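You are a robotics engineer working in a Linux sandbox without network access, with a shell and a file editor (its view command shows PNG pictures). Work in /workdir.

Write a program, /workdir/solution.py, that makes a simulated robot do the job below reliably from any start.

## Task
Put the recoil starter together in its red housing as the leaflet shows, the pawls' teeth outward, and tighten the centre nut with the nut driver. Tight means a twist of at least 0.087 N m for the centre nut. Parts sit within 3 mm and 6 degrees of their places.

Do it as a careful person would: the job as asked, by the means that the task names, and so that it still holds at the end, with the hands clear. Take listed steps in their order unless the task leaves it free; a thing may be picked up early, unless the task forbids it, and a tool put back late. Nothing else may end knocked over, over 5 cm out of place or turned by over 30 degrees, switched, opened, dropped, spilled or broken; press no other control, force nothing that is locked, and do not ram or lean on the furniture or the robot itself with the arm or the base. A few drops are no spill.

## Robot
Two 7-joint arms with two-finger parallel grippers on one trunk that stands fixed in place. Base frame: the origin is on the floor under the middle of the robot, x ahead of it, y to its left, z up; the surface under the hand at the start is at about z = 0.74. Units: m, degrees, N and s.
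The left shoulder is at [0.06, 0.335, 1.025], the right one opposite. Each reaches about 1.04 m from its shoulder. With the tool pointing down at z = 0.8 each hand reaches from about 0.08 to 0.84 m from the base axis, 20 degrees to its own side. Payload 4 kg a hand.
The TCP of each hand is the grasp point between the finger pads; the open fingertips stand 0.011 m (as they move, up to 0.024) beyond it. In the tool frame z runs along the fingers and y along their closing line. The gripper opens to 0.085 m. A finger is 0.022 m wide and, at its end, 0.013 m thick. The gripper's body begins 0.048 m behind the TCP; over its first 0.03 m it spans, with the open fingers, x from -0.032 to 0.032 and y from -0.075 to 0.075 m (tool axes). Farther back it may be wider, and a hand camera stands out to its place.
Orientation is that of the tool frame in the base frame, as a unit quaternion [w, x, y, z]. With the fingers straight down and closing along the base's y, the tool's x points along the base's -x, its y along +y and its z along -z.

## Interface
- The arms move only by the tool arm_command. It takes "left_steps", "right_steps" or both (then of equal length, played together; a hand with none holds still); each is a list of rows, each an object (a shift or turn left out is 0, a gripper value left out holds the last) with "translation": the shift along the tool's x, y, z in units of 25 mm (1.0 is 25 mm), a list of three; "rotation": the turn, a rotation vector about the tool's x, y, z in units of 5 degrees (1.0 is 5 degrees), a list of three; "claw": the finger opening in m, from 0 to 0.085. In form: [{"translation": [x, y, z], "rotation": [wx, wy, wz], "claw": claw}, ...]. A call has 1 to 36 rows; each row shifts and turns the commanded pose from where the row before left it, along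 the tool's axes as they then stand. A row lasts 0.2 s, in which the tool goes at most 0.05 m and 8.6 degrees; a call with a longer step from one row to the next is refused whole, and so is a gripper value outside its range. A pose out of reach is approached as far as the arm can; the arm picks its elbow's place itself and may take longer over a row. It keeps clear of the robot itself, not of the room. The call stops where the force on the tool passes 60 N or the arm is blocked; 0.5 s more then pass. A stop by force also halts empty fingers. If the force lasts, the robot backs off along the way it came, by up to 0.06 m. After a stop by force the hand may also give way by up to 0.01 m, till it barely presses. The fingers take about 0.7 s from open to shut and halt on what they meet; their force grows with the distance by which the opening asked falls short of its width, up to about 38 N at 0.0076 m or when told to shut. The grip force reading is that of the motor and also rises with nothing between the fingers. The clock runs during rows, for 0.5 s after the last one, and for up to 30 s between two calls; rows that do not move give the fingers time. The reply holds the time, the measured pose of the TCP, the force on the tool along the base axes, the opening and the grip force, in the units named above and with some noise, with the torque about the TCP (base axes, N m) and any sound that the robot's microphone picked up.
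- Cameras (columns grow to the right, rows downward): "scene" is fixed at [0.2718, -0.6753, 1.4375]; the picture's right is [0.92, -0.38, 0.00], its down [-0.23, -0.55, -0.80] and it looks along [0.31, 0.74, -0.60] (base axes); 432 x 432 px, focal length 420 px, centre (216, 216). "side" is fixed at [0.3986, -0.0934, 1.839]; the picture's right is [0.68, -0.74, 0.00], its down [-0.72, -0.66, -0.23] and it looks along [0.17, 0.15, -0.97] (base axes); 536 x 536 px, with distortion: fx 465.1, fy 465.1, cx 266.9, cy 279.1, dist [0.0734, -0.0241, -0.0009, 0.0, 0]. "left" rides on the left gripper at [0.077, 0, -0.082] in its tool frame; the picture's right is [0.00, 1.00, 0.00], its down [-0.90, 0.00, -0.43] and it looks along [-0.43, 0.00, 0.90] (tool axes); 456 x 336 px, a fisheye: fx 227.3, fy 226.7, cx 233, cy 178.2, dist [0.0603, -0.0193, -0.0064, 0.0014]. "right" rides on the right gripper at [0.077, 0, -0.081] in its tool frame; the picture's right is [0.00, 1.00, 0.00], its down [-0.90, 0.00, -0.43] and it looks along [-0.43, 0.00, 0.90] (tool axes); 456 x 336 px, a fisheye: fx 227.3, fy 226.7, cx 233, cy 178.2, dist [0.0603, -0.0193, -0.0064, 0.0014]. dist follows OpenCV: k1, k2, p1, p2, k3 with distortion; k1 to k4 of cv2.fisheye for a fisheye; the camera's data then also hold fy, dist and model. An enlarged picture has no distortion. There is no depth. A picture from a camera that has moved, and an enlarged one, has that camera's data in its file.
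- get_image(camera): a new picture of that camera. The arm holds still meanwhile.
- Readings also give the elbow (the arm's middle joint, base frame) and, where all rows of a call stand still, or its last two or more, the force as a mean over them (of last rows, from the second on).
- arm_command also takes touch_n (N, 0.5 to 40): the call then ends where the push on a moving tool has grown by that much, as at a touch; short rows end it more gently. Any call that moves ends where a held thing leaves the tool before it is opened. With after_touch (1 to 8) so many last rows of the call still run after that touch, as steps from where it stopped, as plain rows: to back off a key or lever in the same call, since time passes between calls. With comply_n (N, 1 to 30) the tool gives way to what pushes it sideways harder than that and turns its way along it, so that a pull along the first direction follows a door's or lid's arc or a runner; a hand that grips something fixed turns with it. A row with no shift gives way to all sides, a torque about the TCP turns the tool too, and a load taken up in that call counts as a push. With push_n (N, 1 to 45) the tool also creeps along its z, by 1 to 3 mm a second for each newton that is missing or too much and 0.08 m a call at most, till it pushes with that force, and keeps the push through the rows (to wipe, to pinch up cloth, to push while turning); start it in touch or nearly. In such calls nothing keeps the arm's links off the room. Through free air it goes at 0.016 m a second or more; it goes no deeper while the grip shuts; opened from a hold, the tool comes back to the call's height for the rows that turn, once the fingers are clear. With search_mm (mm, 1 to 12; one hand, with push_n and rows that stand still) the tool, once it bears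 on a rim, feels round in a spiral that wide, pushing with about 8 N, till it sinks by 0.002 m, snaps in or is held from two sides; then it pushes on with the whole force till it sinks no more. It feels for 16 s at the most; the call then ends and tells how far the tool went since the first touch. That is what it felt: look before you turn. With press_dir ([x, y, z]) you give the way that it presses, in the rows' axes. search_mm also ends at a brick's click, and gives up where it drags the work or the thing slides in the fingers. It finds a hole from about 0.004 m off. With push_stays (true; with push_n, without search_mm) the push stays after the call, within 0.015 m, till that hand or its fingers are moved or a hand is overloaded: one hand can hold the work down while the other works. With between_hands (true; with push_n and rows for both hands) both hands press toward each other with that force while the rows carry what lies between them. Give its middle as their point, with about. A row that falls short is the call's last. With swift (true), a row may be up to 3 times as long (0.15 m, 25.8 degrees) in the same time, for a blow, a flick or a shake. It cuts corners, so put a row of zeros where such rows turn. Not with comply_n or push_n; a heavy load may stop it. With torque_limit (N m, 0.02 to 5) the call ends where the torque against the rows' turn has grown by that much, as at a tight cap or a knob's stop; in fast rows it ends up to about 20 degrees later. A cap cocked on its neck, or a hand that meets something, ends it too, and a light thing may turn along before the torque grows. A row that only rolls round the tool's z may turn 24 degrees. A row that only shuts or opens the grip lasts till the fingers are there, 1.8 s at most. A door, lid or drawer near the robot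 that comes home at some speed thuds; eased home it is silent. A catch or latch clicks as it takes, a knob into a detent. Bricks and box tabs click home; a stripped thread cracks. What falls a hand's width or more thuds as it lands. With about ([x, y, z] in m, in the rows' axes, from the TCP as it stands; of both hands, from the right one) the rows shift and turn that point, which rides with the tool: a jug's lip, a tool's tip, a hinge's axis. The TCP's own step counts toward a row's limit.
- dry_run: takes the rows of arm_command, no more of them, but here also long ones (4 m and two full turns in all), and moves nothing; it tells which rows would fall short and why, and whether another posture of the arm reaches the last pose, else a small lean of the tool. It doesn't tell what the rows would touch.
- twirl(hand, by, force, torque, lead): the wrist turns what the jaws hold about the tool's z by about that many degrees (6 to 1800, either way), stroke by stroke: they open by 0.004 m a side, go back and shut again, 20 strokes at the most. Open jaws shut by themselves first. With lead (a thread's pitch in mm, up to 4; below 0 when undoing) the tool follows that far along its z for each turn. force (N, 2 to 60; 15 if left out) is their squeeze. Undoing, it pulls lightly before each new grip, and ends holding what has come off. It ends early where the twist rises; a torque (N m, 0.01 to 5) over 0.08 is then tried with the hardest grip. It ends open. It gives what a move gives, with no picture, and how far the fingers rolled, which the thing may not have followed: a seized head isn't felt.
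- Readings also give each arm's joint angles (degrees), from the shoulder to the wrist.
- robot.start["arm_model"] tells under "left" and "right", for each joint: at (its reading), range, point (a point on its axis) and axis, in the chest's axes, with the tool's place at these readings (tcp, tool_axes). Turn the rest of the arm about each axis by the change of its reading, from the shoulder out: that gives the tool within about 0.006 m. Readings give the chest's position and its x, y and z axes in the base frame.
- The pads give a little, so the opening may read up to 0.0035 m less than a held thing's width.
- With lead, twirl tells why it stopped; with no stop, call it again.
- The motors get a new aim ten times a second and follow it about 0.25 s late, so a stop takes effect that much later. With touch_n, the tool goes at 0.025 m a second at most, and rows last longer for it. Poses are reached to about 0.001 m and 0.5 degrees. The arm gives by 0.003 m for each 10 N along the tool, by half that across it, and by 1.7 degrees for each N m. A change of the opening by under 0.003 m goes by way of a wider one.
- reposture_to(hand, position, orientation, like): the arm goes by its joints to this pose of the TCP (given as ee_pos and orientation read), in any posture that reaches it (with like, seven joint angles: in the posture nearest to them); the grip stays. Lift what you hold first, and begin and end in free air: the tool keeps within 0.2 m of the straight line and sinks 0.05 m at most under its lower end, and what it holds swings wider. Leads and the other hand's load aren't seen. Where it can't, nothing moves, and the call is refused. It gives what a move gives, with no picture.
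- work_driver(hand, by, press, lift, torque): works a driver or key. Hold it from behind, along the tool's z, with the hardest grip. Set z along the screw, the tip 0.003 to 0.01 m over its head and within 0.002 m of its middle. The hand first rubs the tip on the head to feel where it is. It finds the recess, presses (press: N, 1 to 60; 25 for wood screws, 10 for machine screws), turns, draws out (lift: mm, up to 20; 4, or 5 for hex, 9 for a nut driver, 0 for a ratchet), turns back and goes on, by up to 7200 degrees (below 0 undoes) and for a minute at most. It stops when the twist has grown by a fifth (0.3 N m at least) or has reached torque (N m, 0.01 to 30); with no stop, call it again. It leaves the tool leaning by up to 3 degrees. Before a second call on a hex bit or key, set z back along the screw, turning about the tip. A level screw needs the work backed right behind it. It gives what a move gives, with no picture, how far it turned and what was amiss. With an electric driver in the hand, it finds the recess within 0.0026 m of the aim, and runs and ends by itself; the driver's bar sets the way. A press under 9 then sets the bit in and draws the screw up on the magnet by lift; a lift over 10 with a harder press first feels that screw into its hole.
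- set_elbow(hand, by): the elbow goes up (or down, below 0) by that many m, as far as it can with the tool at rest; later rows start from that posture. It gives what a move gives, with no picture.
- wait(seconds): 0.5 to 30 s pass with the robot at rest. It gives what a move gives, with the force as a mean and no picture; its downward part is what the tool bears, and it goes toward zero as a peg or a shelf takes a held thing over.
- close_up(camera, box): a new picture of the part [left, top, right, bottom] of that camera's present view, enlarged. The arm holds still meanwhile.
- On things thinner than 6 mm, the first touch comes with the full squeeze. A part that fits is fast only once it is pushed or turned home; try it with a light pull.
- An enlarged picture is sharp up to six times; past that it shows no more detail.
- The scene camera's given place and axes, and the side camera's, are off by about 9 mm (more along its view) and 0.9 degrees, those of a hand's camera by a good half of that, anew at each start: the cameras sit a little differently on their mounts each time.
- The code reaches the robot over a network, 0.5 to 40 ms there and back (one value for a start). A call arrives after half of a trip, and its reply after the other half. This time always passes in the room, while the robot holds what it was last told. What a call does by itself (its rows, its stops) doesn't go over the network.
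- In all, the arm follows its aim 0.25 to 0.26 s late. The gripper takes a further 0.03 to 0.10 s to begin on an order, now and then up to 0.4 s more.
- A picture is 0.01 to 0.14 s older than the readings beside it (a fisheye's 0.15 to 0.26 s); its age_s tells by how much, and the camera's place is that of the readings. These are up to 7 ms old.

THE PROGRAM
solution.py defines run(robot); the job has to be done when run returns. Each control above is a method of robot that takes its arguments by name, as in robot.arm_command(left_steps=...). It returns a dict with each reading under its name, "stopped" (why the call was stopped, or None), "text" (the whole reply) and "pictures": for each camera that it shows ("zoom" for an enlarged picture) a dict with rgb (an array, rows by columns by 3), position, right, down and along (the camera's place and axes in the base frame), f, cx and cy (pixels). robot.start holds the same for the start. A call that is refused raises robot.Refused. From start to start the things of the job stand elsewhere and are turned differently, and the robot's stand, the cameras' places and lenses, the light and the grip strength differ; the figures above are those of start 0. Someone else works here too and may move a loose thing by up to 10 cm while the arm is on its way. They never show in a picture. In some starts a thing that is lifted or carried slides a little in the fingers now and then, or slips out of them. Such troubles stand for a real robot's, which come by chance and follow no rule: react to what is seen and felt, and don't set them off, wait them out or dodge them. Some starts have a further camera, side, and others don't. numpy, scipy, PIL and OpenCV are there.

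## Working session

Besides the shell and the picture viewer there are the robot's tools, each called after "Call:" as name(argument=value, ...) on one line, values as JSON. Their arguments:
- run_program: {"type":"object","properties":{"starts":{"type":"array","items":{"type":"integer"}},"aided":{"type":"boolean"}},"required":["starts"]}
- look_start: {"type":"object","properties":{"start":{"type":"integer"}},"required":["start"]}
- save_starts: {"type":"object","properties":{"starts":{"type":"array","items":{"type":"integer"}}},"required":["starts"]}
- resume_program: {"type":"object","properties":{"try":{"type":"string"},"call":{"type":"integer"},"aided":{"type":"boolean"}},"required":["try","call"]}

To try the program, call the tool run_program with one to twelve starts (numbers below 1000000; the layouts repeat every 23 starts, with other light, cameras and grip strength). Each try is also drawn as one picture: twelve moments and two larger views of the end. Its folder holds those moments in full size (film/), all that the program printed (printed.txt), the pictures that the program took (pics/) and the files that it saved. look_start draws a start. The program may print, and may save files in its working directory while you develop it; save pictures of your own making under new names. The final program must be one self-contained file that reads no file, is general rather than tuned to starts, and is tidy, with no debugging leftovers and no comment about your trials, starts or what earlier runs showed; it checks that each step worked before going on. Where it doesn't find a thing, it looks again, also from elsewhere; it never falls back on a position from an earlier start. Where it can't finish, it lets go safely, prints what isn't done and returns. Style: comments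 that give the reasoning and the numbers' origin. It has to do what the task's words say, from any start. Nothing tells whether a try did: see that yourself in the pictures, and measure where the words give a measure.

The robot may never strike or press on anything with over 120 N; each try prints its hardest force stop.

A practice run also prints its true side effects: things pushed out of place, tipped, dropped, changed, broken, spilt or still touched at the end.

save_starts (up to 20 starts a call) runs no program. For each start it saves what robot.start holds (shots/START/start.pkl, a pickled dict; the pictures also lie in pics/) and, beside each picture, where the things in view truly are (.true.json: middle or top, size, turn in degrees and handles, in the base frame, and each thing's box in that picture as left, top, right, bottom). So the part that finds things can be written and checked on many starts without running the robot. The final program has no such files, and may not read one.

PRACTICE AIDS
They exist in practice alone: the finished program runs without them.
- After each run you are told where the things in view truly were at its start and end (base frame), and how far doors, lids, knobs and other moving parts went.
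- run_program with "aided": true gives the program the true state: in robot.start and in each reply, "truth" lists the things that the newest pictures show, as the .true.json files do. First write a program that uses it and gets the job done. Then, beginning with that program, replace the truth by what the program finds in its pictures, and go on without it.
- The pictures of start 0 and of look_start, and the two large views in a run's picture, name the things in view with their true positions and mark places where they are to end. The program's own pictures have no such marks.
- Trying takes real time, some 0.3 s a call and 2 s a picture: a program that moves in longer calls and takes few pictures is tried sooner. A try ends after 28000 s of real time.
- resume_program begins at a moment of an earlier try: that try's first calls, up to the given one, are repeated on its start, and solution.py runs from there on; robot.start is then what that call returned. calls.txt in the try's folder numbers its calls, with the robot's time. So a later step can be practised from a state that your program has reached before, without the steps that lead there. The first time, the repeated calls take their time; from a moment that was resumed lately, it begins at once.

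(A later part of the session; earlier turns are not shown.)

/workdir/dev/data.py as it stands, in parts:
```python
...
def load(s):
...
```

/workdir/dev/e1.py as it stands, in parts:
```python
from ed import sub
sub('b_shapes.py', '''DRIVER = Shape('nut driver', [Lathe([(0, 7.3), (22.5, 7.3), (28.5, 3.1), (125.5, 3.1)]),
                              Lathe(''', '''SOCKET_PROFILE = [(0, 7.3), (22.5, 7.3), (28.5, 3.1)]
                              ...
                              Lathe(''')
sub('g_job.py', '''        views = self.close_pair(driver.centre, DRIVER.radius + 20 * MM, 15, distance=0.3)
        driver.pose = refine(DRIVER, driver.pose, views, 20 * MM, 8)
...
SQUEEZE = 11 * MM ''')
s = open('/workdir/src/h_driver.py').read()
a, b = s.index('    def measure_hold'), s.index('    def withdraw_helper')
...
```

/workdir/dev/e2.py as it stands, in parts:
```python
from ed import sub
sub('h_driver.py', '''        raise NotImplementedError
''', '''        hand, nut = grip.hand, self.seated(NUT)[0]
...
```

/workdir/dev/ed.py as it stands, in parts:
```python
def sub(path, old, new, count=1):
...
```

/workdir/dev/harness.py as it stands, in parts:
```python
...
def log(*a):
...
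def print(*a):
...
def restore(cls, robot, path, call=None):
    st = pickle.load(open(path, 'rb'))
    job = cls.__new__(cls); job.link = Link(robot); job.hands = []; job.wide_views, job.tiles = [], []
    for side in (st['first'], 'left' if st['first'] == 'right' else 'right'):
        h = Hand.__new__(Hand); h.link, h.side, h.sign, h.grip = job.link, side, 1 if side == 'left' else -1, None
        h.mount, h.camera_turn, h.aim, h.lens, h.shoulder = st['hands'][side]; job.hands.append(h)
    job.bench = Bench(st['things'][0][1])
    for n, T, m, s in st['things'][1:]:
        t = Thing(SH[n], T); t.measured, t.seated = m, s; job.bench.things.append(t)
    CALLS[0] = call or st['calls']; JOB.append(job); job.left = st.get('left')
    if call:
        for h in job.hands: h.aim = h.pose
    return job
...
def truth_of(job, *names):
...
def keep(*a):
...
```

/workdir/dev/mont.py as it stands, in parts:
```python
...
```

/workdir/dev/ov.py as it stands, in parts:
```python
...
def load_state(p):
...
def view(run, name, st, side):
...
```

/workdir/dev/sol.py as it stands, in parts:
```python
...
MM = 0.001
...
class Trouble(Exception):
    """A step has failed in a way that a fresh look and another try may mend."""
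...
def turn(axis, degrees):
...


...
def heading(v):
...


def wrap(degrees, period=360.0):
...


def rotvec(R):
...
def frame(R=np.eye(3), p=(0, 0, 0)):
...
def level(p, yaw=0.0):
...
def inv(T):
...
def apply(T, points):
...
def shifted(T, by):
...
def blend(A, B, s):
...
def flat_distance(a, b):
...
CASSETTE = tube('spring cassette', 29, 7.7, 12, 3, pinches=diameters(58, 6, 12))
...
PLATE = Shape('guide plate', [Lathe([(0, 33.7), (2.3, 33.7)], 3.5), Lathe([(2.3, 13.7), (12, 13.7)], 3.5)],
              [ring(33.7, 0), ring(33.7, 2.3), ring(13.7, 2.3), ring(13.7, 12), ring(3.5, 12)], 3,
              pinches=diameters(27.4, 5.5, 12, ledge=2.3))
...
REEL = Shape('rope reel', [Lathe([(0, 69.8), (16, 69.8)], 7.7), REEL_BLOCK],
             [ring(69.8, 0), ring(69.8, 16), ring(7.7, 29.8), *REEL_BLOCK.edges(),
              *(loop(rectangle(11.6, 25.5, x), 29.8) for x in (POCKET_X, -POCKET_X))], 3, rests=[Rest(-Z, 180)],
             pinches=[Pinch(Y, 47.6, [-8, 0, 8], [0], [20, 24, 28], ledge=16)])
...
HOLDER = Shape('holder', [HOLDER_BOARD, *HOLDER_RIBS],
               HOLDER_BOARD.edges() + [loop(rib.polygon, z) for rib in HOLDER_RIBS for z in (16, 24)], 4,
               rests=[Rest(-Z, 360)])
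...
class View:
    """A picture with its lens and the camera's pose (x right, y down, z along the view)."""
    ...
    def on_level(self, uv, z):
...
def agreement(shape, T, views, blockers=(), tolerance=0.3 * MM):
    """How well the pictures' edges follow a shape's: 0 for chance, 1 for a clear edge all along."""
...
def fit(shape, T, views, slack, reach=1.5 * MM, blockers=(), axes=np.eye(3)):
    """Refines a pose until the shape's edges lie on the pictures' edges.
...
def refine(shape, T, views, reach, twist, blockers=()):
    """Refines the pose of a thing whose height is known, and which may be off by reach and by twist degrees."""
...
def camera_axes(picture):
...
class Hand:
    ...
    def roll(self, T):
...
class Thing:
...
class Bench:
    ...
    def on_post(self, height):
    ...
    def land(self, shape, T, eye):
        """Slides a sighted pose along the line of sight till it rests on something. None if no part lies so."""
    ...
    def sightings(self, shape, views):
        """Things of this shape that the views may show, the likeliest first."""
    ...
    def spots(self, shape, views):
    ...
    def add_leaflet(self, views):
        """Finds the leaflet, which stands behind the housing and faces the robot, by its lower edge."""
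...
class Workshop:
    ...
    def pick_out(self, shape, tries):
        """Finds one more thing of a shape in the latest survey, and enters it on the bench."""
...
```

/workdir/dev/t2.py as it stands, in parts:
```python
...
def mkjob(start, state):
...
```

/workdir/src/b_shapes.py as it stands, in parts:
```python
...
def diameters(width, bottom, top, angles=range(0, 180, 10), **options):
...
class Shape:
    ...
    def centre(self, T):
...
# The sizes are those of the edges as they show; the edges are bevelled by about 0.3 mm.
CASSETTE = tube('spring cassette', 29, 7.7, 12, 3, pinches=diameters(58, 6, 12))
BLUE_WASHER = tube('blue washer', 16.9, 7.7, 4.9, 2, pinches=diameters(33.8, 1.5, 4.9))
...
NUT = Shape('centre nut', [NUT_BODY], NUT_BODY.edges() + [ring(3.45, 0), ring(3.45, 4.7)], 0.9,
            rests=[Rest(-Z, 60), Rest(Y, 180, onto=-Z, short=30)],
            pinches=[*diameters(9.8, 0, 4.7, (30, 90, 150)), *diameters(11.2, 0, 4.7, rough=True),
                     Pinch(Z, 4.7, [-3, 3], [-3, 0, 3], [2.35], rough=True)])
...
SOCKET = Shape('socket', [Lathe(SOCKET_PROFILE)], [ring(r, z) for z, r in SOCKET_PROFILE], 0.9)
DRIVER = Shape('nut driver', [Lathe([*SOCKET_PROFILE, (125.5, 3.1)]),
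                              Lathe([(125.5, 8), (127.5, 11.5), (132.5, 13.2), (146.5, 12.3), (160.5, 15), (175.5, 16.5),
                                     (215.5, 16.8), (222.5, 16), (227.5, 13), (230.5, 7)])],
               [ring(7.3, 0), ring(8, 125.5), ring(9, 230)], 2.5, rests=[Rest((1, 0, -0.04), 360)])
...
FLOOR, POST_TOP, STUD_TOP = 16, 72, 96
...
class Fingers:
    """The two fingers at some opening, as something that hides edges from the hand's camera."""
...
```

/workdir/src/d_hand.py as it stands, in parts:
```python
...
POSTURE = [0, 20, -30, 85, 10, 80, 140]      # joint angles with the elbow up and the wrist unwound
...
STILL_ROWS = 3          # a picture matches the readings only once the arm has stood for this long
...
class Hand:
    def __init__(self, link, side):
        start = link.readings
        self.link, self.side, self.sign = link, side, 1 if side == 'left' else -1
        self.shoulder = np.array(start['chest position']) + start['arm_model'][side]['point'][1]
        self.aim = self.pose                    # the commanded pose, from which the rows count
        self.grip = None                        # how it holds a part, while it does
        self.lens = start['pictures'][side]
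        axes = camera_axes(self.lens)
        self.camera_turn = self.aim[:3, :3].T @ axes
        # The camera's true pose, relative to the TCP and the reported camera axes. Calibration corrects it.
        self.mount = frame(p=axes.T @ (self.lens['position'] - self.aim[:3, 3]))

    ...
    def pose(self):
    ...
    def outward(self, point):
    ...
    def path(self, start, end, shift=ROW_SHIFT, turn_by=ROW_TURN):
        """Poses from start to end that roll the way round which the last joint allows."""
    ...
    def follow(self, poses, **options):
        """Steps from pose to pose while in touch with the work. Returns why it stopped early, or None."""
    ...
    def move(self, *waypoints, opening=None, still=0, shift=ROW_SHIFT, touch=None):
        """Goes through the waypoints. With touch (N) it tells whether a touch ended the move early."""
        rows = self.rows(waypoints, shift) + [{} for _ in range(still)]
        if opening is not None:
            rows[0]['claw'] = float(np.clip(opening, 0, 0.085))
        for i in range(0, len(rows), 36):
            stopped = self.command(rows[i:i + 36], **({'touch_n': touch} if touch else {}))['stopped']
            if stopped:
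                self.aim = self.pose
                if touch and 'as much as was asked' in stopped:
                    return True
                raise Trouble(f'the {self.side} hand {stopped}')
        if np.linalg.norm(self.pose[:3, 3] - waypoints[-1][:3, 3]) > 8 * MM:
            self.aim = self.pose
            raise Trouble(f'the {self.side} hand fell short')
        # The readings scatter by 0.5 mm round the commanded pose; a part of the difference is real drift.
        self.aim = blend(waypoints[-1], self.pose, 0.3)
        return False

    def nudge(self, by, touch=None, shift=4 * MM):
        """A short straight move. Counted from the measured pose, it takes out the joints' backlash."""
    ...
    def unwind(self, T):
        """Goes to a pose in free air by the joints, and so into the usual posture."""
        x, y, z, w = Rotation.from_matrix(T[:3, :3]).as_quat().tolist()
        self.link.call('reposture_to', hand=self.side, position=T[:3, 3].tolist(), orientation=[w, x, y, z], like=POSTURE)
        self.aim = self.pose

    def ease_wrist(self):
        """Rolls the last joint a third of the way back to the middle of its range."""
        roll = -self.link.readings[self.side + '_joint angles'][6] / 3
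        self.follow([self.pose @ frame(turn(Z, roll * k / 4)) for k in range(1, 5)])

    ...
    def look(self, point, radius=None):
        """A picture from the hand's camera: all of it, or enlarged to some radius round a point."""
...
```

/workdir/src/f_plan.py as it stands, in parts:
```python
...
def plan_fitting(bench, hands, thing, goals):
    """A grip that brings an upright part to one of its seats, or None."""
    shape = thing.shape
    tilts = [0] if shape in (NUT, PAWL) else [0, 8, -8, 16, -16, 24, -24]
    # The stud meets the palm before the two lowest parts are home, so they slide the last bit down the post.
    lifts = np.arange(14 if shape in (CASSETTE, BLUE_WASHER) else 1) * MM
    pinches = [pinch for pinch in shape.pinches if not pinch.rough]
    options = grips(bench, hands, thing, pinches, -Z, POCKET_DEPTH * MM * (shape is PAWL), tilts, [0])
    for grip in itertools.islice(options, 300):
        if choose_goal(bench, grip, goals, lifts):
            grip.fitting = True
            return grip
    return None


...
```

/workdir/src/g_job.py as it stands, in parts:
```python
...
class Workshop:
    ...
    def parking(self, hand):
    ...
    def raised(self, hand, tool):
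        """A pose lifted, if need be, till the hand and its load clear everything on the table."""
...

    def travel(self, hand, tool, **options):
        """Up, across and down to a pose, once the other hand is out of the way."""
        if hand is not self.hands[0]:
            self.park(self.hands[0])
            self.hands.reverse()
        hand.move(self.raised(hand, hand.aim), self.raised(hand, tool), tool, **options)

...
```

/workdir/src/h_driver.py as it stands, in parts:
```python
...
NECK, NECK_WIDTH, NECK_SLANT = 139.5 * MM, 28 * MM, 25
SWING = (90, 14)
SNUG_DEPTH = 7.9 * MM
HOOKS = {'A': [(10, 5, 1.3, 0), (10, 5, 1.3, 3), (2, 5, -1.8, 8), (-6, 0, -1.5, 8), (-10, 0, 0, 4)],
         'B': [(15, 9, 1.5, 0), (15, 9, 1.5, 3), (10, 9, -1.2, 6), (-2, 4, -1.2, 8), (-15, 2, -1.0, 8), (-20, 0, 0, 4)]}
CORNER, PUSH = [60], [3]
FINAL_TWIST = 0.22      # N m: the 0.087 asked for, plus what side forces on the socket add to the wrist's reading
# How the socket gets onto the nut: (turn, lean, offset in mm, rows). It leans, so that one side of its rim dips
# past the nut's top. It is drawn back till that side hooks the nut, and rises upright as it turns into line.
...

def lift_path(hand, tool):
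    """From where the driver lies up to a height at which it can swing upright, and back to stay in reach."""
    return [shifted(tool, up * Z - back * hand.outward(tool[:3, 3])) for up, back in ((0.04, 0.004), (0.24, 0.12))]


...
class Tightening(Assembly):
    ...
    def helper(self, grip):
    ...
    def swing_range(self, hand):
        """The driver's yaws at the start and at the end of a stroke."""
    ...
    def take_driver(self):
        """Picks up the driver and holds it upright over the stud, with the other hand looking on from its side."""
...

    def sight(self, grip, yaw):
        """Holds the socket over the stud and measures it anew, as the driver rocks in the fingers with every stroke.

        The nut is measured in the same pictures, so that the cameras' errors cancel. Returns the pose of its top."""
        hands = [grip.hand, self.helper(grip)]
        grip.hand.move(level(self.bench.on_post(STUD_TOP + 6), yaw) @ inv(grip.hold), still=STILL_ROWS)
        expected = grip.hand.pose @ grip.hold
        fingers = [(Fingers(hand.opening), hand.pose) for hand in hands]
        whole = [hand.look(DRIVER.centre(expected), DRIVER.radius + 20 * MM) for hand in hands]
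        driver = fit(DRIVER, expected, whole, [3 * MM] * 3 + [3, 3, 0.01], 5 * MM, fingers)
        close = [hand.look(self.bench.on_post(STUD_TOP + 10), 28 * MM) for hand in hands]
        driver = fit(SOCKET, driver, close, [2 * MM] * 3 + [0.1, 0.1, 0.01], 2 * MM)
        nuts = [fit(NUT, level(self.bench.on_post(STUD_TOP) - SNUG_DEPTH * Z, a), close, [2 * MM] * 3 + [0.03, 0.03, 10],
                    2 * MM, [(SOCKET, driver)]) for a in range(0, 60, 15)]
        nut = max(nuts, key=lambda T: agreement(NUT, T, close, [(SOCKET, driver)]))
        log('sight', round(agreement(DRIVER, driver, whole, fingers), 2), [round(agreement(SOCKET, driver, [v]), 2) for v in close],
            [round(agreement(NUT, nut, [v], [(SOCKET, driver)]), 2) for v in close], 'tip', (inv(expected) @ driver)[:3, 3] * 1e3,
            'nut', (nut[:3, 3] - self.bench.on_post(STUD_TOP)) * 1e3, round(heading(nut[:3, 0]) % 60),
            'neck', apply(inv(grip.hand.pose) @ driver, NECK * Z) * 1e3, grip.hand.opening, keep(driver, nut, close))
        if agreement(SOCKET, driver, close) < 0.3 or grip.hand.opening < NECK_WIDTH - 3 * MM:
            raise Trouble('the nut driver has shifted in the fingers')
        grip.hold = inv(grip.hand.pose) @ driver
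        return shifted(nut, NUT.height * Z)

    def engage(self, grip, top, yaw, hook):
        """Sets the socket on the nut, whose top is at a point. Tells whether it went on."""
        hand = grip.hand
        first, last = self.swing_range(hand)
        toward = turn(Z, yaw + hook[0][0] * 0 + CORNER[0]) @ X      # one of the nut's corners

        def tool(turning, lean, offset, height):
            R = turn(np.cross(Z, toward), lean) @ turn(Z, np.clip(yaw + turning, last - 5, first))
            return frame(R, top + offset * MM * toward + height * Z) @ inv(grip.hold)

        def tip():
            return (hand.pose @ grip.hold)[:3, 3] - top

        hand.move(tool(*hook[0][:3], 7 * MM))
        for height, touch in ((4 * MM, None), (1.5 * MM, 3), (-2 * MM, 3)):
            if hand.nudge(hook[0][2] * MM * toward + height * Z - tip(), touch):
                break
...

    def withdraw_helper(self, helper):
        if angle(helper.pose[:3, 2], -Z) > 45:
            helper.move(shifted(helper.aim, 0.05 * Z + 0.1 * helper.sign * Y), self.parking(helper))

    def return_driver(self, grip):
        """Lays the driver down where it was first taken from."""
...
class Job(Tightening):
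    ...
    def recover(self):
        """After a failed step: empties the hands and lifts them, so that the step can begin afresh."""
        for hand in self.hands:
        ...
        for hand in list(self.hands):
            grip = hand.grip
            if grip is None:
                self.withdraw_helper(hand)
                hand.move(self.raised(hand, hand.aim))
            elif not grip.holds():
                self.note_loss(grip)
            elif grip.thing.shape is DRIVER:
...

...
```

```bash
cd /workdir
cd dev && cat > e3.py <<'EOF'
from ed import sub
sub('b_shapes.py', "pinches=diameters(58, 6, 12))", "pinches=diameters(58, 3.5, 12))")
sub('f_plan.py', "np.arange(14 if shape", "np.arange(18 if shape")
sub('d_hand.py', "roll = -self.link.readings[self.side + '_joint angles'][6] / 3", "roll = -self.sign * self.link.readings[self.side + '_joint angles'][6] / 3      # the arms are mirror images")
sub('d_hand.py', '''        if np.linalg.norm(self.pose[:3, 3] - waypoints[-1][:3, 3]) > 8 * MM:
            self.aim = self.pose
''', '''        miss = inv(waypoints[-1]) @ self.pose
        if np.linalg.norm(miss[:3, 3]) > 8 * MM or np.linalg.norm(rotvec(miss[:3, :3])) > 5:
            log('short', self.link.readings['text'][:600], self.link.readings[self.side + '_joint angles'], waypoints[-1].round(3).tolist())
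            self.aim, self.astray = self.pose, True
''')
sub('d_hand.py', '''        self.lens = start''', '''        self.astray = False                     # whether the arm has run into a joint's end or the like
        self.lens = start''')
sub('d_hand.py', '''orientation=[w, x, y, z], like=POSTURE)
        self.aim = self.pose
''', '''orientation=[w, x, y, z], like=POSTURE)
        self.aim, self.astray = self.pose, False
''')
sub('g_job.py', '''    def travel(self''', '''    def straighten(self, hand):
        """Brings an arm back into its usual posture. It starts high up, as the tool may sink by 5 cm on the way."""
        above = self.raised(hand, hand.aim)
        hand.follow(hand.path(hand.aim, above) + [shifted(above, 0.025 * k * (Z - hand.outward(above[:3, 3]))) for k in (1, 2, 3)])
        hand.unwind(self.parking(hand))

    def travel(self''')
sub('h_driver.py', '''            grip = hand.grip
            if grip is None:
                self.withdraw_helper(hand)
''', '''            grip = hand.grip
            if hand.astray and not (grip and grip.thing.shape is DRIVER):
                self.straighten(hand)
            if grip is None:
                self.withdraw_helper(hand)
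''')
s = open('/workdir/src/h_driver.py').read()
a, b = s.index('    def sight'), s.index('    def withdraw_helper')
new = '''    def sight(self, grip, yaw):
        """Measures the socket anew, as the driver rocks in the fingers with every stroke, and the nut with it.

        Seen in the same pictures, the two are placed without the cameras' errors. Returns the pose of the nut's top."""
        hands, stud = [grip.hand, self.helper(grip)], self.bench.on_post(STUD_TOP)
        # Straight under the socket, the nut would be cut off by the edge of the hand's own picture.
        beside = level(stud, yaw) @ frame(p=np.array([-14, -hands[1].sign * 13, 6]) * MM)
        grip.hand.move(beside @ inv(grip.hold), still=STILL_ROWS)
        expected = grip.hand.pose @ grip.hold
        fingers = [(Fingers(hand.opening), hand.pose) for hand in hands]
        whole = [hand.look(DRIVER.centre(expected), DRIVER.radius + 20 * MM) for hand in hands]
        driver = fit(DRIVER, expected, whole, [3 * MM] * 3 + [3, 3, 0.01], 5 * MM, fingers)
        close = [hand.look((SOCKET.centre(driver) + stud) / 2, 32 * MM) for hand in hands]
        driver = fit(SOCKET, driver, close, [2 * MM] * 3 + [0.1, 0.1, 0.01], 2 * MM)
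        socket = [(SOCKET, driver)]
        nuts = [fit(NUT, level(stud - SNUG_DEPTH * Z, a), close, [2 * MM] * 3 + [0.03, 0.03, 10], 2 * MM, socket)
                for a in range(0, 60, 15)]
        nut = max(nuts, key=lambda T: agreement(NUT, T, close, socket))
        log('sight', round(agreement(DRIVER, driver, whole, fingers), 2), [round(agreement(SOCKET, driver, [v]), 2) for v in close],
            [round(agreement(NUT, nut, [v], socket), 2) for v in close], 'tip', (inv(expected) @ driver)[:3, 3] * 1e3,
            'nut', (nut[:3, 3] - stud) * 1e3, round(heading(nut[:3, 0]) % 60),
            'neck', apply(inv(grip.hand.pose) @ driver, NECK * Z) * 1e3, grip.hand.opening, keep(driver, nut, close))
        if agreement(SOCKET, driver, close) < 0.3 or grip.hand.opening < NECK_WIDTH - 3 * MM:
            raise Trouble('the nut driver has shifted in the fingers')
        grip.hold = inv(grip.hand.pose) @ driver
        return shifted(nut, NUT.height * Z)

    def engage(self, grip, top):
        """Sets the socket on the nut, whose top has a pose. Tells whether it went on.

        Set down squarely, the socket would have to be right to 0.2 mm. So it leans, and one side of its rim dips past
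        a corner of the nut. It is drawn back till that side hooks the corner, and is turned till it drops on."""
        hand = grip.hand
        first, last = self.swing_range(hand)
        corner = turn(Z, first + 60 + wrap(heading(top[:3, 0]) - first, 60)) @ X
        trace = []

        def tool(yaw, lean, offset, height):
            R = turn(np.cross(Z, corner), lean) @ turn(Z, yaw)
            return frame(R, top[:3, 3] + offset * corner + height * Z) @ inv(grip.hold)

        def tip():
            return (hand.pose @ grip.hold)[:3, 3] - top[:3, 3]

        def rub(start, end, rows):
            poses = [tool(*state, tip()[2]) for state in np.linspace(start, end, rows + 1)[1:]]
            stopped = hand.follow(poses, push_n=PUSH[0], press_dir=(-grip.hold[:3, 2]).tolist())
            trace.append((round(end[0]), (np.r_[tip() @ corner, tip() @ np.cross(Z, corner), tip()[2]] * 1e3).round(1)))
            if stopped:
                raise Trouble(f'the {hand.side} hand {stopped}')
            return end

        state = (first, HOOK_LEAN[0], HOOK_OFFSET)
        hand.move(tool(*state, 9 * MM))
        for height, touch in ((4.5 * MM, None), (1.5 * MM, 3), (-2 * MM, 3)):
            if hand.nudge(HOOK_OFFSET * corner + height * Z - tip(), touch):
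                break
        state = rub(state, state, 3)
        for yaw in [first - 2, *np.arange(first - 12, last, -10)]:
            if tip()[2] < -ENGAGED:
                break
            state = rub(state, (yaw, HOOK_LEAN[0], -HOOK_OFFSET), 7)
        rub(state, (state[0] - 3, 0, 0), 5)
        log('  hook', *(f'{a}:{t}' for a, t in trace))
        return tip()[2] < -ENGAGED

    def swing_driver(self, grip, tip, end, **options):
        """Turns the driver about its tip to the yaw end. Returns why it stopped early, or None."""
        start = grip.hand.pose @ grip.hold
        yaws = np.linspace(heading(start[:3, 0]), end, 2 + int(abs(heading(start[:3, 0]) - end) / 7.5))
        error = inv(level(tip, yaws[0])) @ start        # what is left of the lean is taken out in the first rows
        poses = [level(tip, yaw) @ blend(error, np.eye(4), min(1.0, k / 3)) for k, yaw in enumerate(yaws)]
        stopped = grip.hand.follow([pose @ inv(grip.hold) for pose in poses[1:]], **options)
        log('stroke', round(yaws[0]), round(heading((grip.hand.pose @ grip.hold)[:3, 0])), round(end), stopped and stopped[:50], grip.hand.force,
            self.link.readings[grip.hand.side + '_moment'])
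        if stopped and 'torque grew' not in stopped:
            raise Trouble(f'the {grip.hand.side} hand {stopped}')
        return stopped

    def stroke(self, grip, top, end):
        """Turns the engaged driver clockwise to the yaw end. Tells whether the twist stopped it first."""
        hand = grip.hand
        driver = hand.pose @ grip.hold
        # The rim is kept off the washer, which would drag the reel round.
        tip = np.array([*top[:2], min(driver[2, 3] + MM, top[2] - 3.3 * MM)])
        hand.move(level(tip, heading(driver[:3, 0])) @ inv(grip.hold), shift=MM)
        for _ in range(2):      # one stop may be a catch; a tight nut stops it again after it has been eased
            stopped = self.swing_driver(grip, tip, end, torque_limit=FINAL_TWIST)
            hand.move(level(tip, heading((hand.pose @ grip.hold)[:3, 0]) + 4) @ inv(grip.hold))
            if not stopped:
                return False
        return True

    def work_nut(self, grip):
        """Sets the driver on the nut and turns it, again and again till the nut is tight."""
        hand = grip.hand
        first, last = self.swing_range(hand)
        for _ in range(10):     # it takes three or four strokes; after many misses a fresh grip does better
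            top = self.sight(grip, first - 20)
            engaged = self.engage(grip, top)
            self.tight = engaged and self.stroke(grip, top[:3, 3], last)
            hand.nudge((top[2, 3] + 9 * MM - (hand.pose @ grip.hold)[2, 3]) * Z)
            log('try', engaged, self.tight, truth_of(self, 'centre nut', 'steel', 'plate', 'reel'))
            if self.tight:
                return

'''
s = s[:a] + new + s[b:]
a, b = s.index('SNUG_DEPTH = '), s.index('FINAL_TWIST = ')
s = s[:a] + 'SNUG_DEPTH = 7.9 * MM\nPUSH, HOOK_LEAN, HOOK_OFFSET, ENGAGED = [3], [6], 1.3 * MM, 2.3 * MM\n' + s[b:]
a, b = s.index('# How the socket gets onto'), s.index('def lift_path')
s = s[:a] + '\n\n' + s[b:]
open('/workdir/src/h_driver.py', 'w').write(s)
EOF
python3 e3.py && sed -i "s/h.link, h.side, h.sign, h.grip = job.link/h.astray = False; h.link, h.side, h.sign, h.grip = job.link/" harness.py && cat > r12.py <<'EOF'
def trials(job):
    grip = job.take_driver(); hand = grip.hand
    first, last = job.swing_range(hand)
    rng = np.random.default_rng(0)
    for i in range(12):
        PUSH[0], HOOK_LEAN[0] = [(3, 6), (2, 6), (2, 9)][i % 3]
        top = job.sight(grip, first - 20)
        ok = job.engage(grip, top)
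        yaw = heading((hand.pose @ grip.hold)[:3, 0])
        log('RESULT', PUSH, HOOK_LEAN, ok, round(first - yaw))
        if ok:
            job.stroke(grip, top[:3, 3], max(last, yaw - 15))
            tip = (hand.pose @ grip.hold)[:3, 3]
            back = rng.uniform(first - 50, first - 15)
            job.swing_driver(grip, tip, back + 12)
            job.swing_driver(grip, tip, back - 3)
            hand.move(level(tip, back + 1) @ inv(grip.hold))
        hand.nudge((top[2, 3] + 9 * MM - (hand.pose @ grip.hold)[2, 3]) * Z)
    job.return_driver(grip)
    PUSH[0], HOOK_LEAN[0] = 3, 6
    return True
_steps = Job.steps
def steps(self):
    for name, f in _steps(self):
        if name == 'setting the reel ahead':
            done = []
            def once():
                if done: return True
                done.append(1); return trials(self)
            yield 'trials', once
        yield name, f
Job.steps = steps
EOF
cd .. && python3 build.py dev/harness.py dev/r12.py && cd dev && OMP_NUM_THREADS=1 python3 t2.py
```

```text
left 0.0 [ 0.02  0.02 14.45] 0.0191 0.014 55.677713610345265
```

Call:
run_program(starts=[5,7], aided=true)

```text
start 5: the program crashed; ended at 116 s after 67 calls; force stops 0; side effects: none; picture: runs/039_start5/film.png
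truly, at the start (base frame, m): spring cassette middle [0.744, 0.36, 0.746], turned 60.0 degrees; blue thrust washer middle [0.55, -0.136, 0.766], turned -90.0 degrees; rope reel middle [0.517, 0.383, 0.755], turned 49.0 degrees; orange pawl middle [0.44, 0.088, 0.747], turned 27.0 degrees; orange pawl middle [0.609, 0.134, 0.763], turned -79.0 degrees; friction spring middle [0.469, 0.022, 0.758], turned -108.0 degrees; guide plate middle [0.664, -0.172, 0.746], turned 80.0 degrees; steel washer middle [0.55, -0.196, 0.765], turned -90.0 degrees; centre nut middle [0.403, -0.27, 0.742], turned -105.0 degrees; starter parts holder middle [0.5, -0.196, 0.752], turned -90.0 degrees; nut driver middle [0.698, 0.08, 0.755], turned -91.0 degrees
truly, at the end (base frame, m): spring cassette middle [0.744, 0.36, 0.746], turned 60.0 degrees; blue thrust washer middle [0.55, -0.136, 0.766], turned -90.0 degrees; rope reel middle [0.517, 0.383, 0.755], turned 49.0 degrees; orange pawl middle [0.44, 0.088, 0.747], turned 27.0 degrees; orange pawl middle [0.609, 0.134, 0.763], turned -79.0 degrees; friction spring middle [0.469, 0.022, 0.758], turned -108.0 degrees; guide plate middle [0.664, -0.172, 0.746], turned 80.0 degrees; steel washer middle [0.55, -0.196, 0.765], turned -90.0 degrees; centre nut middle [0.403, -0.27, 0.742], turned -105.0 degrees; nut driver middle [0.698, 0.08, 0.755], turned -91.0 degrees; leaflet middle [0.933, 0.063, 0.873], turned -79.0 degrees; starter parts holder middle [0.5, -0.196, 0.752], turned -90.0 degrees
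Traceback (most recent call last):
  File "solution.py", line 1956, in run
    job.persevere(steps[0][1])
    ~~~~~~~~~~~~~^^^^^^^^^^^^^
  File "solution.py", line 1932, in persevere
    if step():
       ~~~~^^
  File "solution.py", line 1367, in take_stock
    self.pick_out(shape, tries=8)
    ~~~~~~~~~~~~~^^^^^^^^^^^^^^^^
  File "solution.py", line 1354, in pick_out
    thing.pose = refine(shape, thing.pose, tiles, 12 * MM, 5)
                 ~~~~~~^^^^^^^^^^^^^^^^^^^^^^^^^^^^^^^^^^^^^^
  File "solution.py", line 577, in refine
    shifts = searches[0][1]
             ~~~~~~~~^^^
IndexError: list index out of range

start 7: the program ran to its end; ended at 1206 s after 622 calls; force stops 0; side effects: none; picture: runs/039_start7/film.png
truly, at the start (base frame, m): spring cassette middle [0.701, 0.479, 0.746], turned -6.0 degrees; blue thrust washer middle [0.579, -0.039, 0.766], turned -92.0 degrees; rope reel middle [0.544, 0.432, 0.755], turned 143.0 degrees; orange pawl middle [0.739, -0.219, 0.747], turned -64.0 degrees; orange pawl middle [0.456, 0.23, 0.759], turned -171.0 degrees; friction spring middle [0.615, 0.144, 0.762], turned -58.0 degrees; guide plate middle [0.714, -0.181, 0.746], turned -14.0 degrees; steel washer middle [0.577, -0.099, 0.765], turned -92.0 degrees; nut driver middle [0.747, 0.22, 0.755], turned -80.0 degrees
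truly, at the end (base frame, m): spring cassette middle [0.555, 0.15, 0.762], turned -35.0 degrees; blue thrust washer middle [0.556, 0.149, 0.77], turned -84.0 degrees; rope reel middle [0.554, 0.15, 0.787], turned 89.0 degrees; orange pawl middle [0.554, 0.118, 0.805], turned -91.0 degrees; orange pawl middle [0.555, 0.182, 0.805], turned 88.0 degrees; friction spring middle [0.555, 0.15, 0.808], turned -19.0 degrees; guide plate middle [0.555, 0.149, 0.82], turned -1.0 degrees; steel washer middle [0.554, 0.149, 0.827], turned -33.0 degrees; centre nut middle [0.555, 0.15, 0.83], turned 72.0 degrees
[100] Trying again, as the fingers did not close on the friction spring as planned.
[271] Trying again, as the right hand stopped in row 8 (right hand): the held thing left the tool; the commanded pose is now the measured one.
[477] Trying again, as the nut driver has shifted in the fingers.
[618] The starter is assembled and its nut is tight.
```

```bash
cd /workdir; sed -n '/CHECKPOINT 4/,$p' runs/039_start7/log.txt | grep -v "stroke\|stop arm" | cut -c1-260; echo; sed -n '/CHECKPOINT 13/,/CHECKPOINT 12/p' runs/039_start7/log.txt | cut -c1-180; grep -n -B6 -A12 "left the tool; the commanded pose is now the measured one\.$" runs/039_start7/log.txt | cut -c1-180
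```

```text
[395 876] CHECKPOINT 4 cpu 167
[399 882] inspect driver 0.68 [0.7451, 0.2183, 0.7535] 99.7357
[401 888] hover nut driver 0.58 [ 0.5   1.44 -0.  ]
[405 893] grip nut driver [-0.64  0.23 -0.26] -0.2
[413 907] sight 0.67 [0.51, 0.58] [0.49, 0.54] tip [ 2.12 -1.95  0.43] nut [ 0.11 -0.26 -6.72] 45 neck [-1.8   0.47 14.02] 0.0269 
[423 924]   hook 69:[ 1.6 -0.5 -0.6] 67:[-0.8  1.4 -0.4] 57:[-0.5  0.8 -0.6] 47:[-0.4 -0.5 -0.8] 37:[-1.2  0.2 -3.3] 34:[-1.3 -0.4 -5. ]
[423 924] RESULT [3] [6] True 35
[435 933] sight 0.68 [0.49, 0.54] [0.55, 0.51] tip [ 1.23 -0.76 -0.04] nut [ 0.   -0.21 -6.69] 50 neck [-1.88  0.65 14.3 ] 0.0269 
[445 950]   hook 69:[ 1.1 -0.6 -0.5] 67:[ 0.2 -0.4 -0.6] 57:[-0.4  0.6 -0.8] 47:[-0.6 -0.9 -1.1] 37:[-1.3 -0.3 -3.1] 34:[-1.4 -0.2 -3.6]
[445 950] RESULT [2] [6] True 35
[457 959] sight 0.67 [0.51, 0.55] [0.56, 0.52] tip [ 1.6  -0.43 -0.16] nut [ 0.12 -0.32 -6.65] 36 neck [-1.63  0.77 14.18] 0.0268 
[471 985]   hook 69:[ 1.4  0.3 -0.7] 67:[ 0.4  0.2 -0.9] 57:[-0.6 -1.3 -0.7] 47:[-1.8 -0.8  0.3] 37:[-2.3  1.1  0.5] 27:[-2.8  0.9  0.6] 17:[-1.7 -0.1  0.2] 7:[-2.1  0.4 -0.2] -3:[ 0.1 -1.7  5.2] -6:[-0.9  1.   0.4]
[471 985] RESULT [2] [9] False 75
[477 990] sight 0.26 [-0.07, 0.05] [0.51, 0.57] tip [ 3.65  3.5  -2.57] nut [-0.04  0.03 -6.94] 41 neck [ 0.8  -1.88 15.31] 0.0274 
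[477 990] !! Trying again, as the nut driver has shifted in the fingers.
[484 1008] CHECKPOINT 3 cpu 173
[488 1015] reel 0.79 -3.5 [([0.554, 0.15, 0.788], 87.0, 0)]
[499 1032] reel 0.79 3.3 [([0.554, 0.15, 0.788], 93.0, 0)]
[499 1032] CHECKPOINT 2 cpu 178
[503 1038] nut 0.71 [-0.   -0.25 -8.66] 43.5976 [([0.555, 0.15, 0.831], -105.0, 0)]
[507 1045] inspect driver 0.39 [0.7487, 0.2301, 0.7535] 107.5891
[521 1061] inspect driver 0.64 [0.7518, 0.2308, 0.7535] 115.1616
[523 1068] hover nut driver 0.73 [ 0.37  0.66 -0.  ]
[527 1073] grip nut driver [-0.46 -0.1   0.47] -0.6
[535 1088] sight 0.64 [0.48, 0.59] [0.51, 0.52] tip [1.23 0.62 1.15] nut [-0.23 -0.58 -6.46] 45 neck [-1.92  0.13 13.64] 0.0262 
[545 1103]   hook 69:[ 1.5 -0.3 -0.6] 67:[ 0.2  0.1 -0.4] 57:[-1.   0.6 -0.5] 47:[-1.2  0.5 -1.2] 37:[-1.5 -0.1 -4.1] 34:[-0.9 -0.3 -4.7]
[550 1108] try True False [(-150.0, 0.828), (-25.0, 0.826), (6.0, 0.814), (92.0, 0.773)]
[555 1112] sight 0.65 [0.5, 0.59] [0.58, 0.52] tip [-1.24  1.88 -0.32] nut [-0.19 -0.51 -6.55] 1 neck [-1.47 -0.14 13.48] 0.0262 
[563 1124]   hook 69:[ 1.1 -0.1 -0.8] 67:[-0.  -0.7 -1.3] 57:[-0.4  0.2 -3.9] 54:[-0.2  0.  -5.2]
[568 1129] try True False [(150.0, 0.828), (-28.0, 0.826), (3.0, 0.814), (90.0, 0.773)]
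[573 1133] sight 0.65 [0.47, 0.63] [0.47, 0.57] tip [-1.84 -2.9  -1.81] nut [-0.07 -0.19 -7.21] 1 neck [ 0.66  0.07 13.27] 0.026 
[581 1145]   hook 69:[ 1.4 -0.4  0.1] 67:[ 0.2 -0.3 -0.3] 57:[-0.4 -0.5 -3.7] 54:[-0.1 -0.2 -4.2]
[588 1153] try True False [(90.0, 0.828), (-32.0, 0.826), (-1.0, 0.814), (89.0, 0.772)]
[593 1157] sight 0.66 [0.53, 0.58] [0.59, 0.53] tip [-0.54  0.04 -0.3 ] nut [-0.18 -0.4  -6.82] 60 neck [ 1.11  0.37 13.  ] 0.0262 
[601 1169]   hook 69:[ 0.5  0.  -0.8] 67:[-0.1 -0.1 -1.1] 57:[-0.6 -0.2 -4.5] 54:[-0.1  0.1 -5.3]
[608 1175] try True True [(72.0, 0.828), (-33.0, 0.826), (-1.0, 0.814), (89.0, 0.772)]
[614 1192] CHECKPOINT 1 cpu 191
[618 1198] reel 0.79 -1.4 [([0.554, 0.15, 0.787], 89.0, 0)]
[618 1198] CHECKPOINT 0 cpu 193
[618 1198] !! The starter is assembled and its nut is tight.

[93 265] CHECKPOINT 13 cpu 131
[93 265] relocate friction spring False left [0.6953, 0.14, 0.7395]
[95 271] hover friction spring 0.86 [-0.38  0.17 -0.  ]
[99 276] grip friction spring [0.58 0.78 0.02] -11.7
[100 277] !! Trying again, as the fingers did not close on the friction spring as planned.
[106 282] inspect friction spring 0.35 [0.603, 0.1578, 0.7736] 1
[122 307] inspect friction spring 0.88 [0.5476, 0.2071, 0.7615] 0
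[122 307] relocate friction spring False left [0.5453, 0.31, 0.7395]
[124 314] hover friction spring 0.88 [-0.02  0.02 -0.  ]
[128 319] grip friction spring [-0.3   0.57 -0.18] 0.2
[130 323] inhand friction spring 0.83 [-0.16  0.02  0.64] [-0.09 -0.33 -0.02] [0.5456, 0.3103, 0.7596] [([0.546, 0.31, 0.761], -7.0, 0)]
[138 334] hover spring cassette 0.9 [-0.09 -0.35 -0.  ]
[142 339] grip spring cassette [ 0.54 -0.29  0.38] -1.6
[144 342] inhand spring cassette 0.64 [0.25 0.01 1.74] [-0.28  5.85  0.18] [0.5538, 0.1501, 0.8475] [([0.554, 0.15, 0.847], -35.0, 0)]
[150 350] insert spring cassette [0. 0.] 13.5 14.0 [-1.1 -2.  -0.7] [-0.66 -0.3 ]
[156 357] seat spring cassette 0.93 [ 0.17 -0.13 -0.13] 0.9 0.5 [([0.555, 0.15, 0.762], -34.0, 0)]
[156 357] CHECKPOINT 12 cpu 145
72-[257 504] insert friction spring [0. 0.] -0.6 0.0 [ 0.2  0.2 -0.3] [0.44 0.79]
73-[263 512] seat friction spring 0.87 [ 0.46  0.35 -0.26] 0.3 0.7 [([0.556, 0.15, 0.809], -8.0, 0)]
74-[263 512] CHECKPOINT 7 cpu 152
75-[266 520] hover guide plate 0.9 [-0.19  0.21  0.  ]
76-[270 525] grip guide plate [0.73 0.   0.43] -0.5
77-[271 527]   stop arm_command stopped in row 8 (right hand): the held thing left the tool; the commanded pose is now the measured one
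78:[271 527] !! Trying again, as the right hand stopped in row 8 (right hand): the held thing left the tool; the commanded pose is now the measured one.
79-[277 533] inspect guide plate 0.09 [0.6541, -0.0512, 0.7455] 0
80-[291 546] inspect guide plate 0.95 [0.7124, -0.1797, 0.7455] 0
81-[293 550] hover guide plate 0.91 [-0.3   0.51  0.  ]
82-[297 554] grip guide plate [ 1.2  -0.15 -0.37] -0.9
83-[299 558] inhand guide plate 0.81 [-0.97  0.29 -0.06] [-0.02 -0.02  0.2 ] [0.5566, 0.1499, 0.8496] [([0.557, 0.149, 0.85], 16.0, 0)]
84-[304 563] insert guide plate [0. 0.] 0.5 0.0 [-0.1  0.3 -0.9] [-0.01  0.33]
85-[311 575] seat guide plate 0.92 [ 0.73  0.01 -0.4 ] 0.7 2.1 [([0.556, 0.15, 0.821], 16.0, 0)]
86-[311 575] CHECKPOINT 6 cpu 157
87-[313 579] hover steel washer 0.88 [-0.26  0.16 -0.  ]
88-[317 583] grip steel washer [ 0.63 -0.35 -0.12] -0.1
89-[319 587] inhand steel washer 0.82 [ 0.25 -0.02  0.99] [-0.04  1.55 -0.02] [0.5553, 0.1499, 0.8431] [([0.555, 0.15, 0.844], -73.0, 1)]
90-[323 590] insert steel washer [0. 0.] 1.9 1.9 [-0.5 -0.3  0.5] [-0.12 -0.25]
```

```bash
cd /workdir && cat runs/039_start5/log.txt | cut -c1-150; ls runs/039_start5/pics | grep png | tr '\n' ' '; echo; cat > dev/rp.py <<'EOF'
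"""Rebuilds a run's views offline."""
from ov import *
import types, glob, os
from t2 import mkjob
def viewer(start, run, state):
    st=load_state(state); s0=pickle.load(open(f'/workdir/shots/{start}/start.pkl','rb'))
    def mk(name, side):
        j,mount,cturn,lens=view(run,name,st,side)
        R0=Rotation.from_quat(np.roll(s0[side+'_orientation'],-1)).as_matrix()
        off=R0.T@(s0['pictures'][side]['position']-np.array(s0[side+'_ee_pos']))
        A=camera_axes(j); Rt=A@cturn.T
        tcp=np.array(j['position'])-Rt@off
        if 'dist' in j: j['dist']=np.array(j['dist'])
        v=View(j, frame(A,tcp)@mount); v.tool=frame(Rt,tcp); v.name=name
        return v
    return mk
def surveyed(start, run):
    state=sorted(glob.glob(run+'/state_*.pkl'),key=lambda p:int(p.split('_')[-1][:-4]))[0]
    job=mkjob(start,state); mk=viewer(start,run,state)
    names=sorted(os.path.basename(p)[:-4] for p in glob.glob(run+'/pics/*.png'))
    first=[i for i,n in enumerate(names) if n.endswith(('left','right')) and int(n[:3])>10][0]
    for k in range(6):
        grp=names[first+4*k:first+4*k+4]; side=grp[0].split('_')[1]
        w=mk(grp[0],side); t1=mk(grp[2],side)
        y=min(np.arange(-0.37,0.54,0.18),key=lambda y:abs(y-t1.on_level(np.array([228,228.]),job.bench.table)[1]))
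        middle=np.array([job.bench.on_post(0)[0]+.04,y,job.bench.table]); w.target,w.radius=middle,.3; job.wide_views.append(w)
        for n,a in zip(grp[1:],(-.175,0,.175)):
            v=mk(n,side); v.target,v.radius=middle+a*X,.115; job.tiles.append(v)
    return job
if __name__=='__main__':
    job=surveyed(5,'/workdir/runs/039_start5'); b=job.bench
    b.add_leaflet(job.wide_views); print(job.pick_out(HOLDER,8).centre, [t.centre for t in b.things])
    for S,p in ((REEL,(.517,.383,.7395)),(PLATE,(.664,-.172,.7395)),(CASSETTE,(.744,.36,.7395))): b.things.append(Thing(S,level(p,49)))
    for m,T,v in sorted(b.spots(DRIVER,job.wide_views),key=lambda s:-s[0])[:12]:
        t=b.land(DRIVER,T,v.eye); print(round(m,2),DRIVER.centre(T),round(heading(T[:3,2])),v.name,t and t.centre)
    for t in b.sightings(DRIVER,job.wide_views)[:8]:
        tiles=[v for v in job.tiles if flat_distance(v.target,t.centre)<.22]
        if tiles:
            P=refine(DRIVER,t.pose,tiles,12*MM,5); print(t.merit,t.centre,len(tiles),agreement(DRIVER,P,tiles)*len(tiles),DRIVER.centre(P),heading(P[:3,2]))
        else: print(t.centre,'no tiles')
EOF
cd dev && OMP_NUM_THREADS=1 python3 rp.py; cd ..; P=runs/039_start7/pics; ls $P | grep png | sed -n '/^5[0-9][0-9]/p' | tr '\n' ' '
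```

```text
[21 48] CHECKPOINT 14 cpu 5
[57 91] inspect rope reel 0.89 [0.5171, 0.3831, 0.755] 0
[62 105] inspect guide plate 0.96 [0.6633, -0.1717, 0.7461] 0
[67 116] inspect spring cassette 0.87 [0.7446, 0.3597, 0.7461] 0
000_left.png 000_right.png 000_scene.png 000_side.png 005_right.png 008_zoom.png 010_zoom.png 013_zoom.png 015_zoom.png 019_zoom.png 022_zoom.png 024_zoom.png 027_zoom.png 030_left.png 031_zoom.png 032_zoom.png 033_zoom.png 035_left.png 036_zoom.png 037_zoom.png 038_zoom.png 041_left.png 042_zoom.png 043_zoom.png 044_zoom.png 048_right.png 049_zoom.png 050_zoom.png 051_zoom.png 053_right.png 054_zoom.png 055_zoom.png 056_zoom.png 059_right.png 060_zoom.png 061_zoom.png 062_zoom.png 066_zoom.png 069_zoom.png 073_zoom.png 076_zoom.png 080_zoom.png 082_zoom.png 
[ 0.5  -0.2   0.75] [array([0.56, 0.1 , 0.79]), array([0.98, 0.06, 0.83]), array([ 0.5 , -0.2 ,  0.75])]
0.44 [ 0.84 -0.64  0.76] -50 059_right [ 0.85 -0.64  0.75]
0.42 [ 0.33 -0.67  0.76] 48 059_right None
0.42 [0.79 0.81 0.76] -116 030_left [0.8  0.81 0.75]
0.41 [0.32 0.46 0.76] -44 041_left None
0.41 [ 0.32 -0.49  0.76] 48 053_right None
0.4 [0.33 0.82 0.76] -44 030_left None
0.4 [0.32 0.64 0.76] -44 035_left None
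0.4 [ 0.33 -0.31  0.76] 48 048_right None
0.38 [ 0.89 -0.67  0.76] 137 059_right [ 0.9  -0.68  0.75]
0.36 [0.36 0.79 0.76] -44 030_left None
0.36 [ 0.85 -0.66  0.76] -50 059_right [ 0.85 -0.66  0.75]
0.36 [0.35 0.61 0.76] -44 035_left None
[ 0.85 -0.64  0.75] no tiles
[0.8  0.81 0.75] no tiles
0.35524923 [0.88 0.61 0.75] 1 -0.007056412993446737 [0.88 0.61 0.75] -135.28612782032545
0.35396913 [0.88 0.43 0.75] 2 -0.011178390692571758 [0.88 0.43 0.75] -135.04158737836616
0.34376514 [ 0.85 -0.31  0.75] 2 0.026316610062480775 [ 0.85 -0.31  0.75] -55.39526675858666
0.3422793 [ 0.85 -0.48  0.75] 1 0.007633619072817794 [ 0.85 -0.48  0.75] -53.97009240782691
0.24862397 [0.41 0.65 0.75] 2 0.09111369569110046 [0.42 0.65 0.75] -77.90200341710796
0.23464425 [0.42 0.46 0.75] 4 0.20229719800280815 [0.42 0.46 0.75] -79.49063111326822
515_zoom.png 516_zoom.png 517_zoom.png 518_zoom.png 527_zoom.png 529_zoom.png 539_zoom.png 541_zoom.png 543_zoom.png 545_zoom.png 547_zoom.png 549_zoom.png 551_left.png 552_zoom.png 553_zoom.png 554_zoom.png 556_left.png 557_zoom.png 558_zoom.png 559_zoom.png 561_zoom.png 563_zoom.png 565_zoom.png 575_zoom.png 576_zoom.png 577_zoom.png 578_zoom.png 593_scene.png 595_zoom.png 596_zoom.png 597_zoom.png 598_zoom.png 
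```

```bash
cd /workdir && P=runs/039_start5/pics; Q=runs/039_start7/pics; python3 mont.py v/m101.png 3 456 $P/041_left.png $P/035_left.png $P/044_zoom.png $Q/515_zoom.png $Q/516_zoom.png $Q/529_zoom.png
```

```text
(no output)
```

View /workdir/v/m101.png

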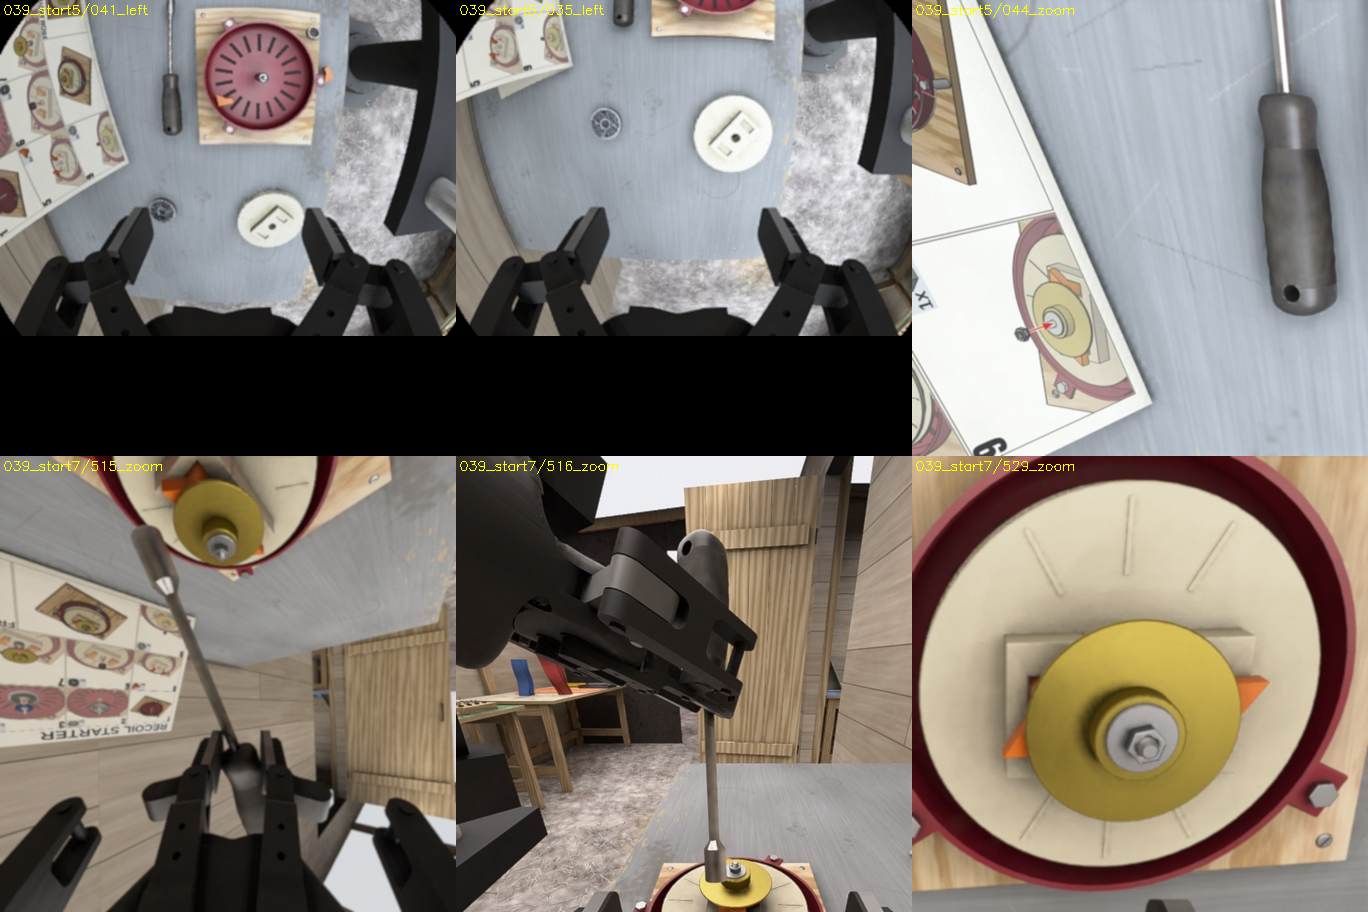

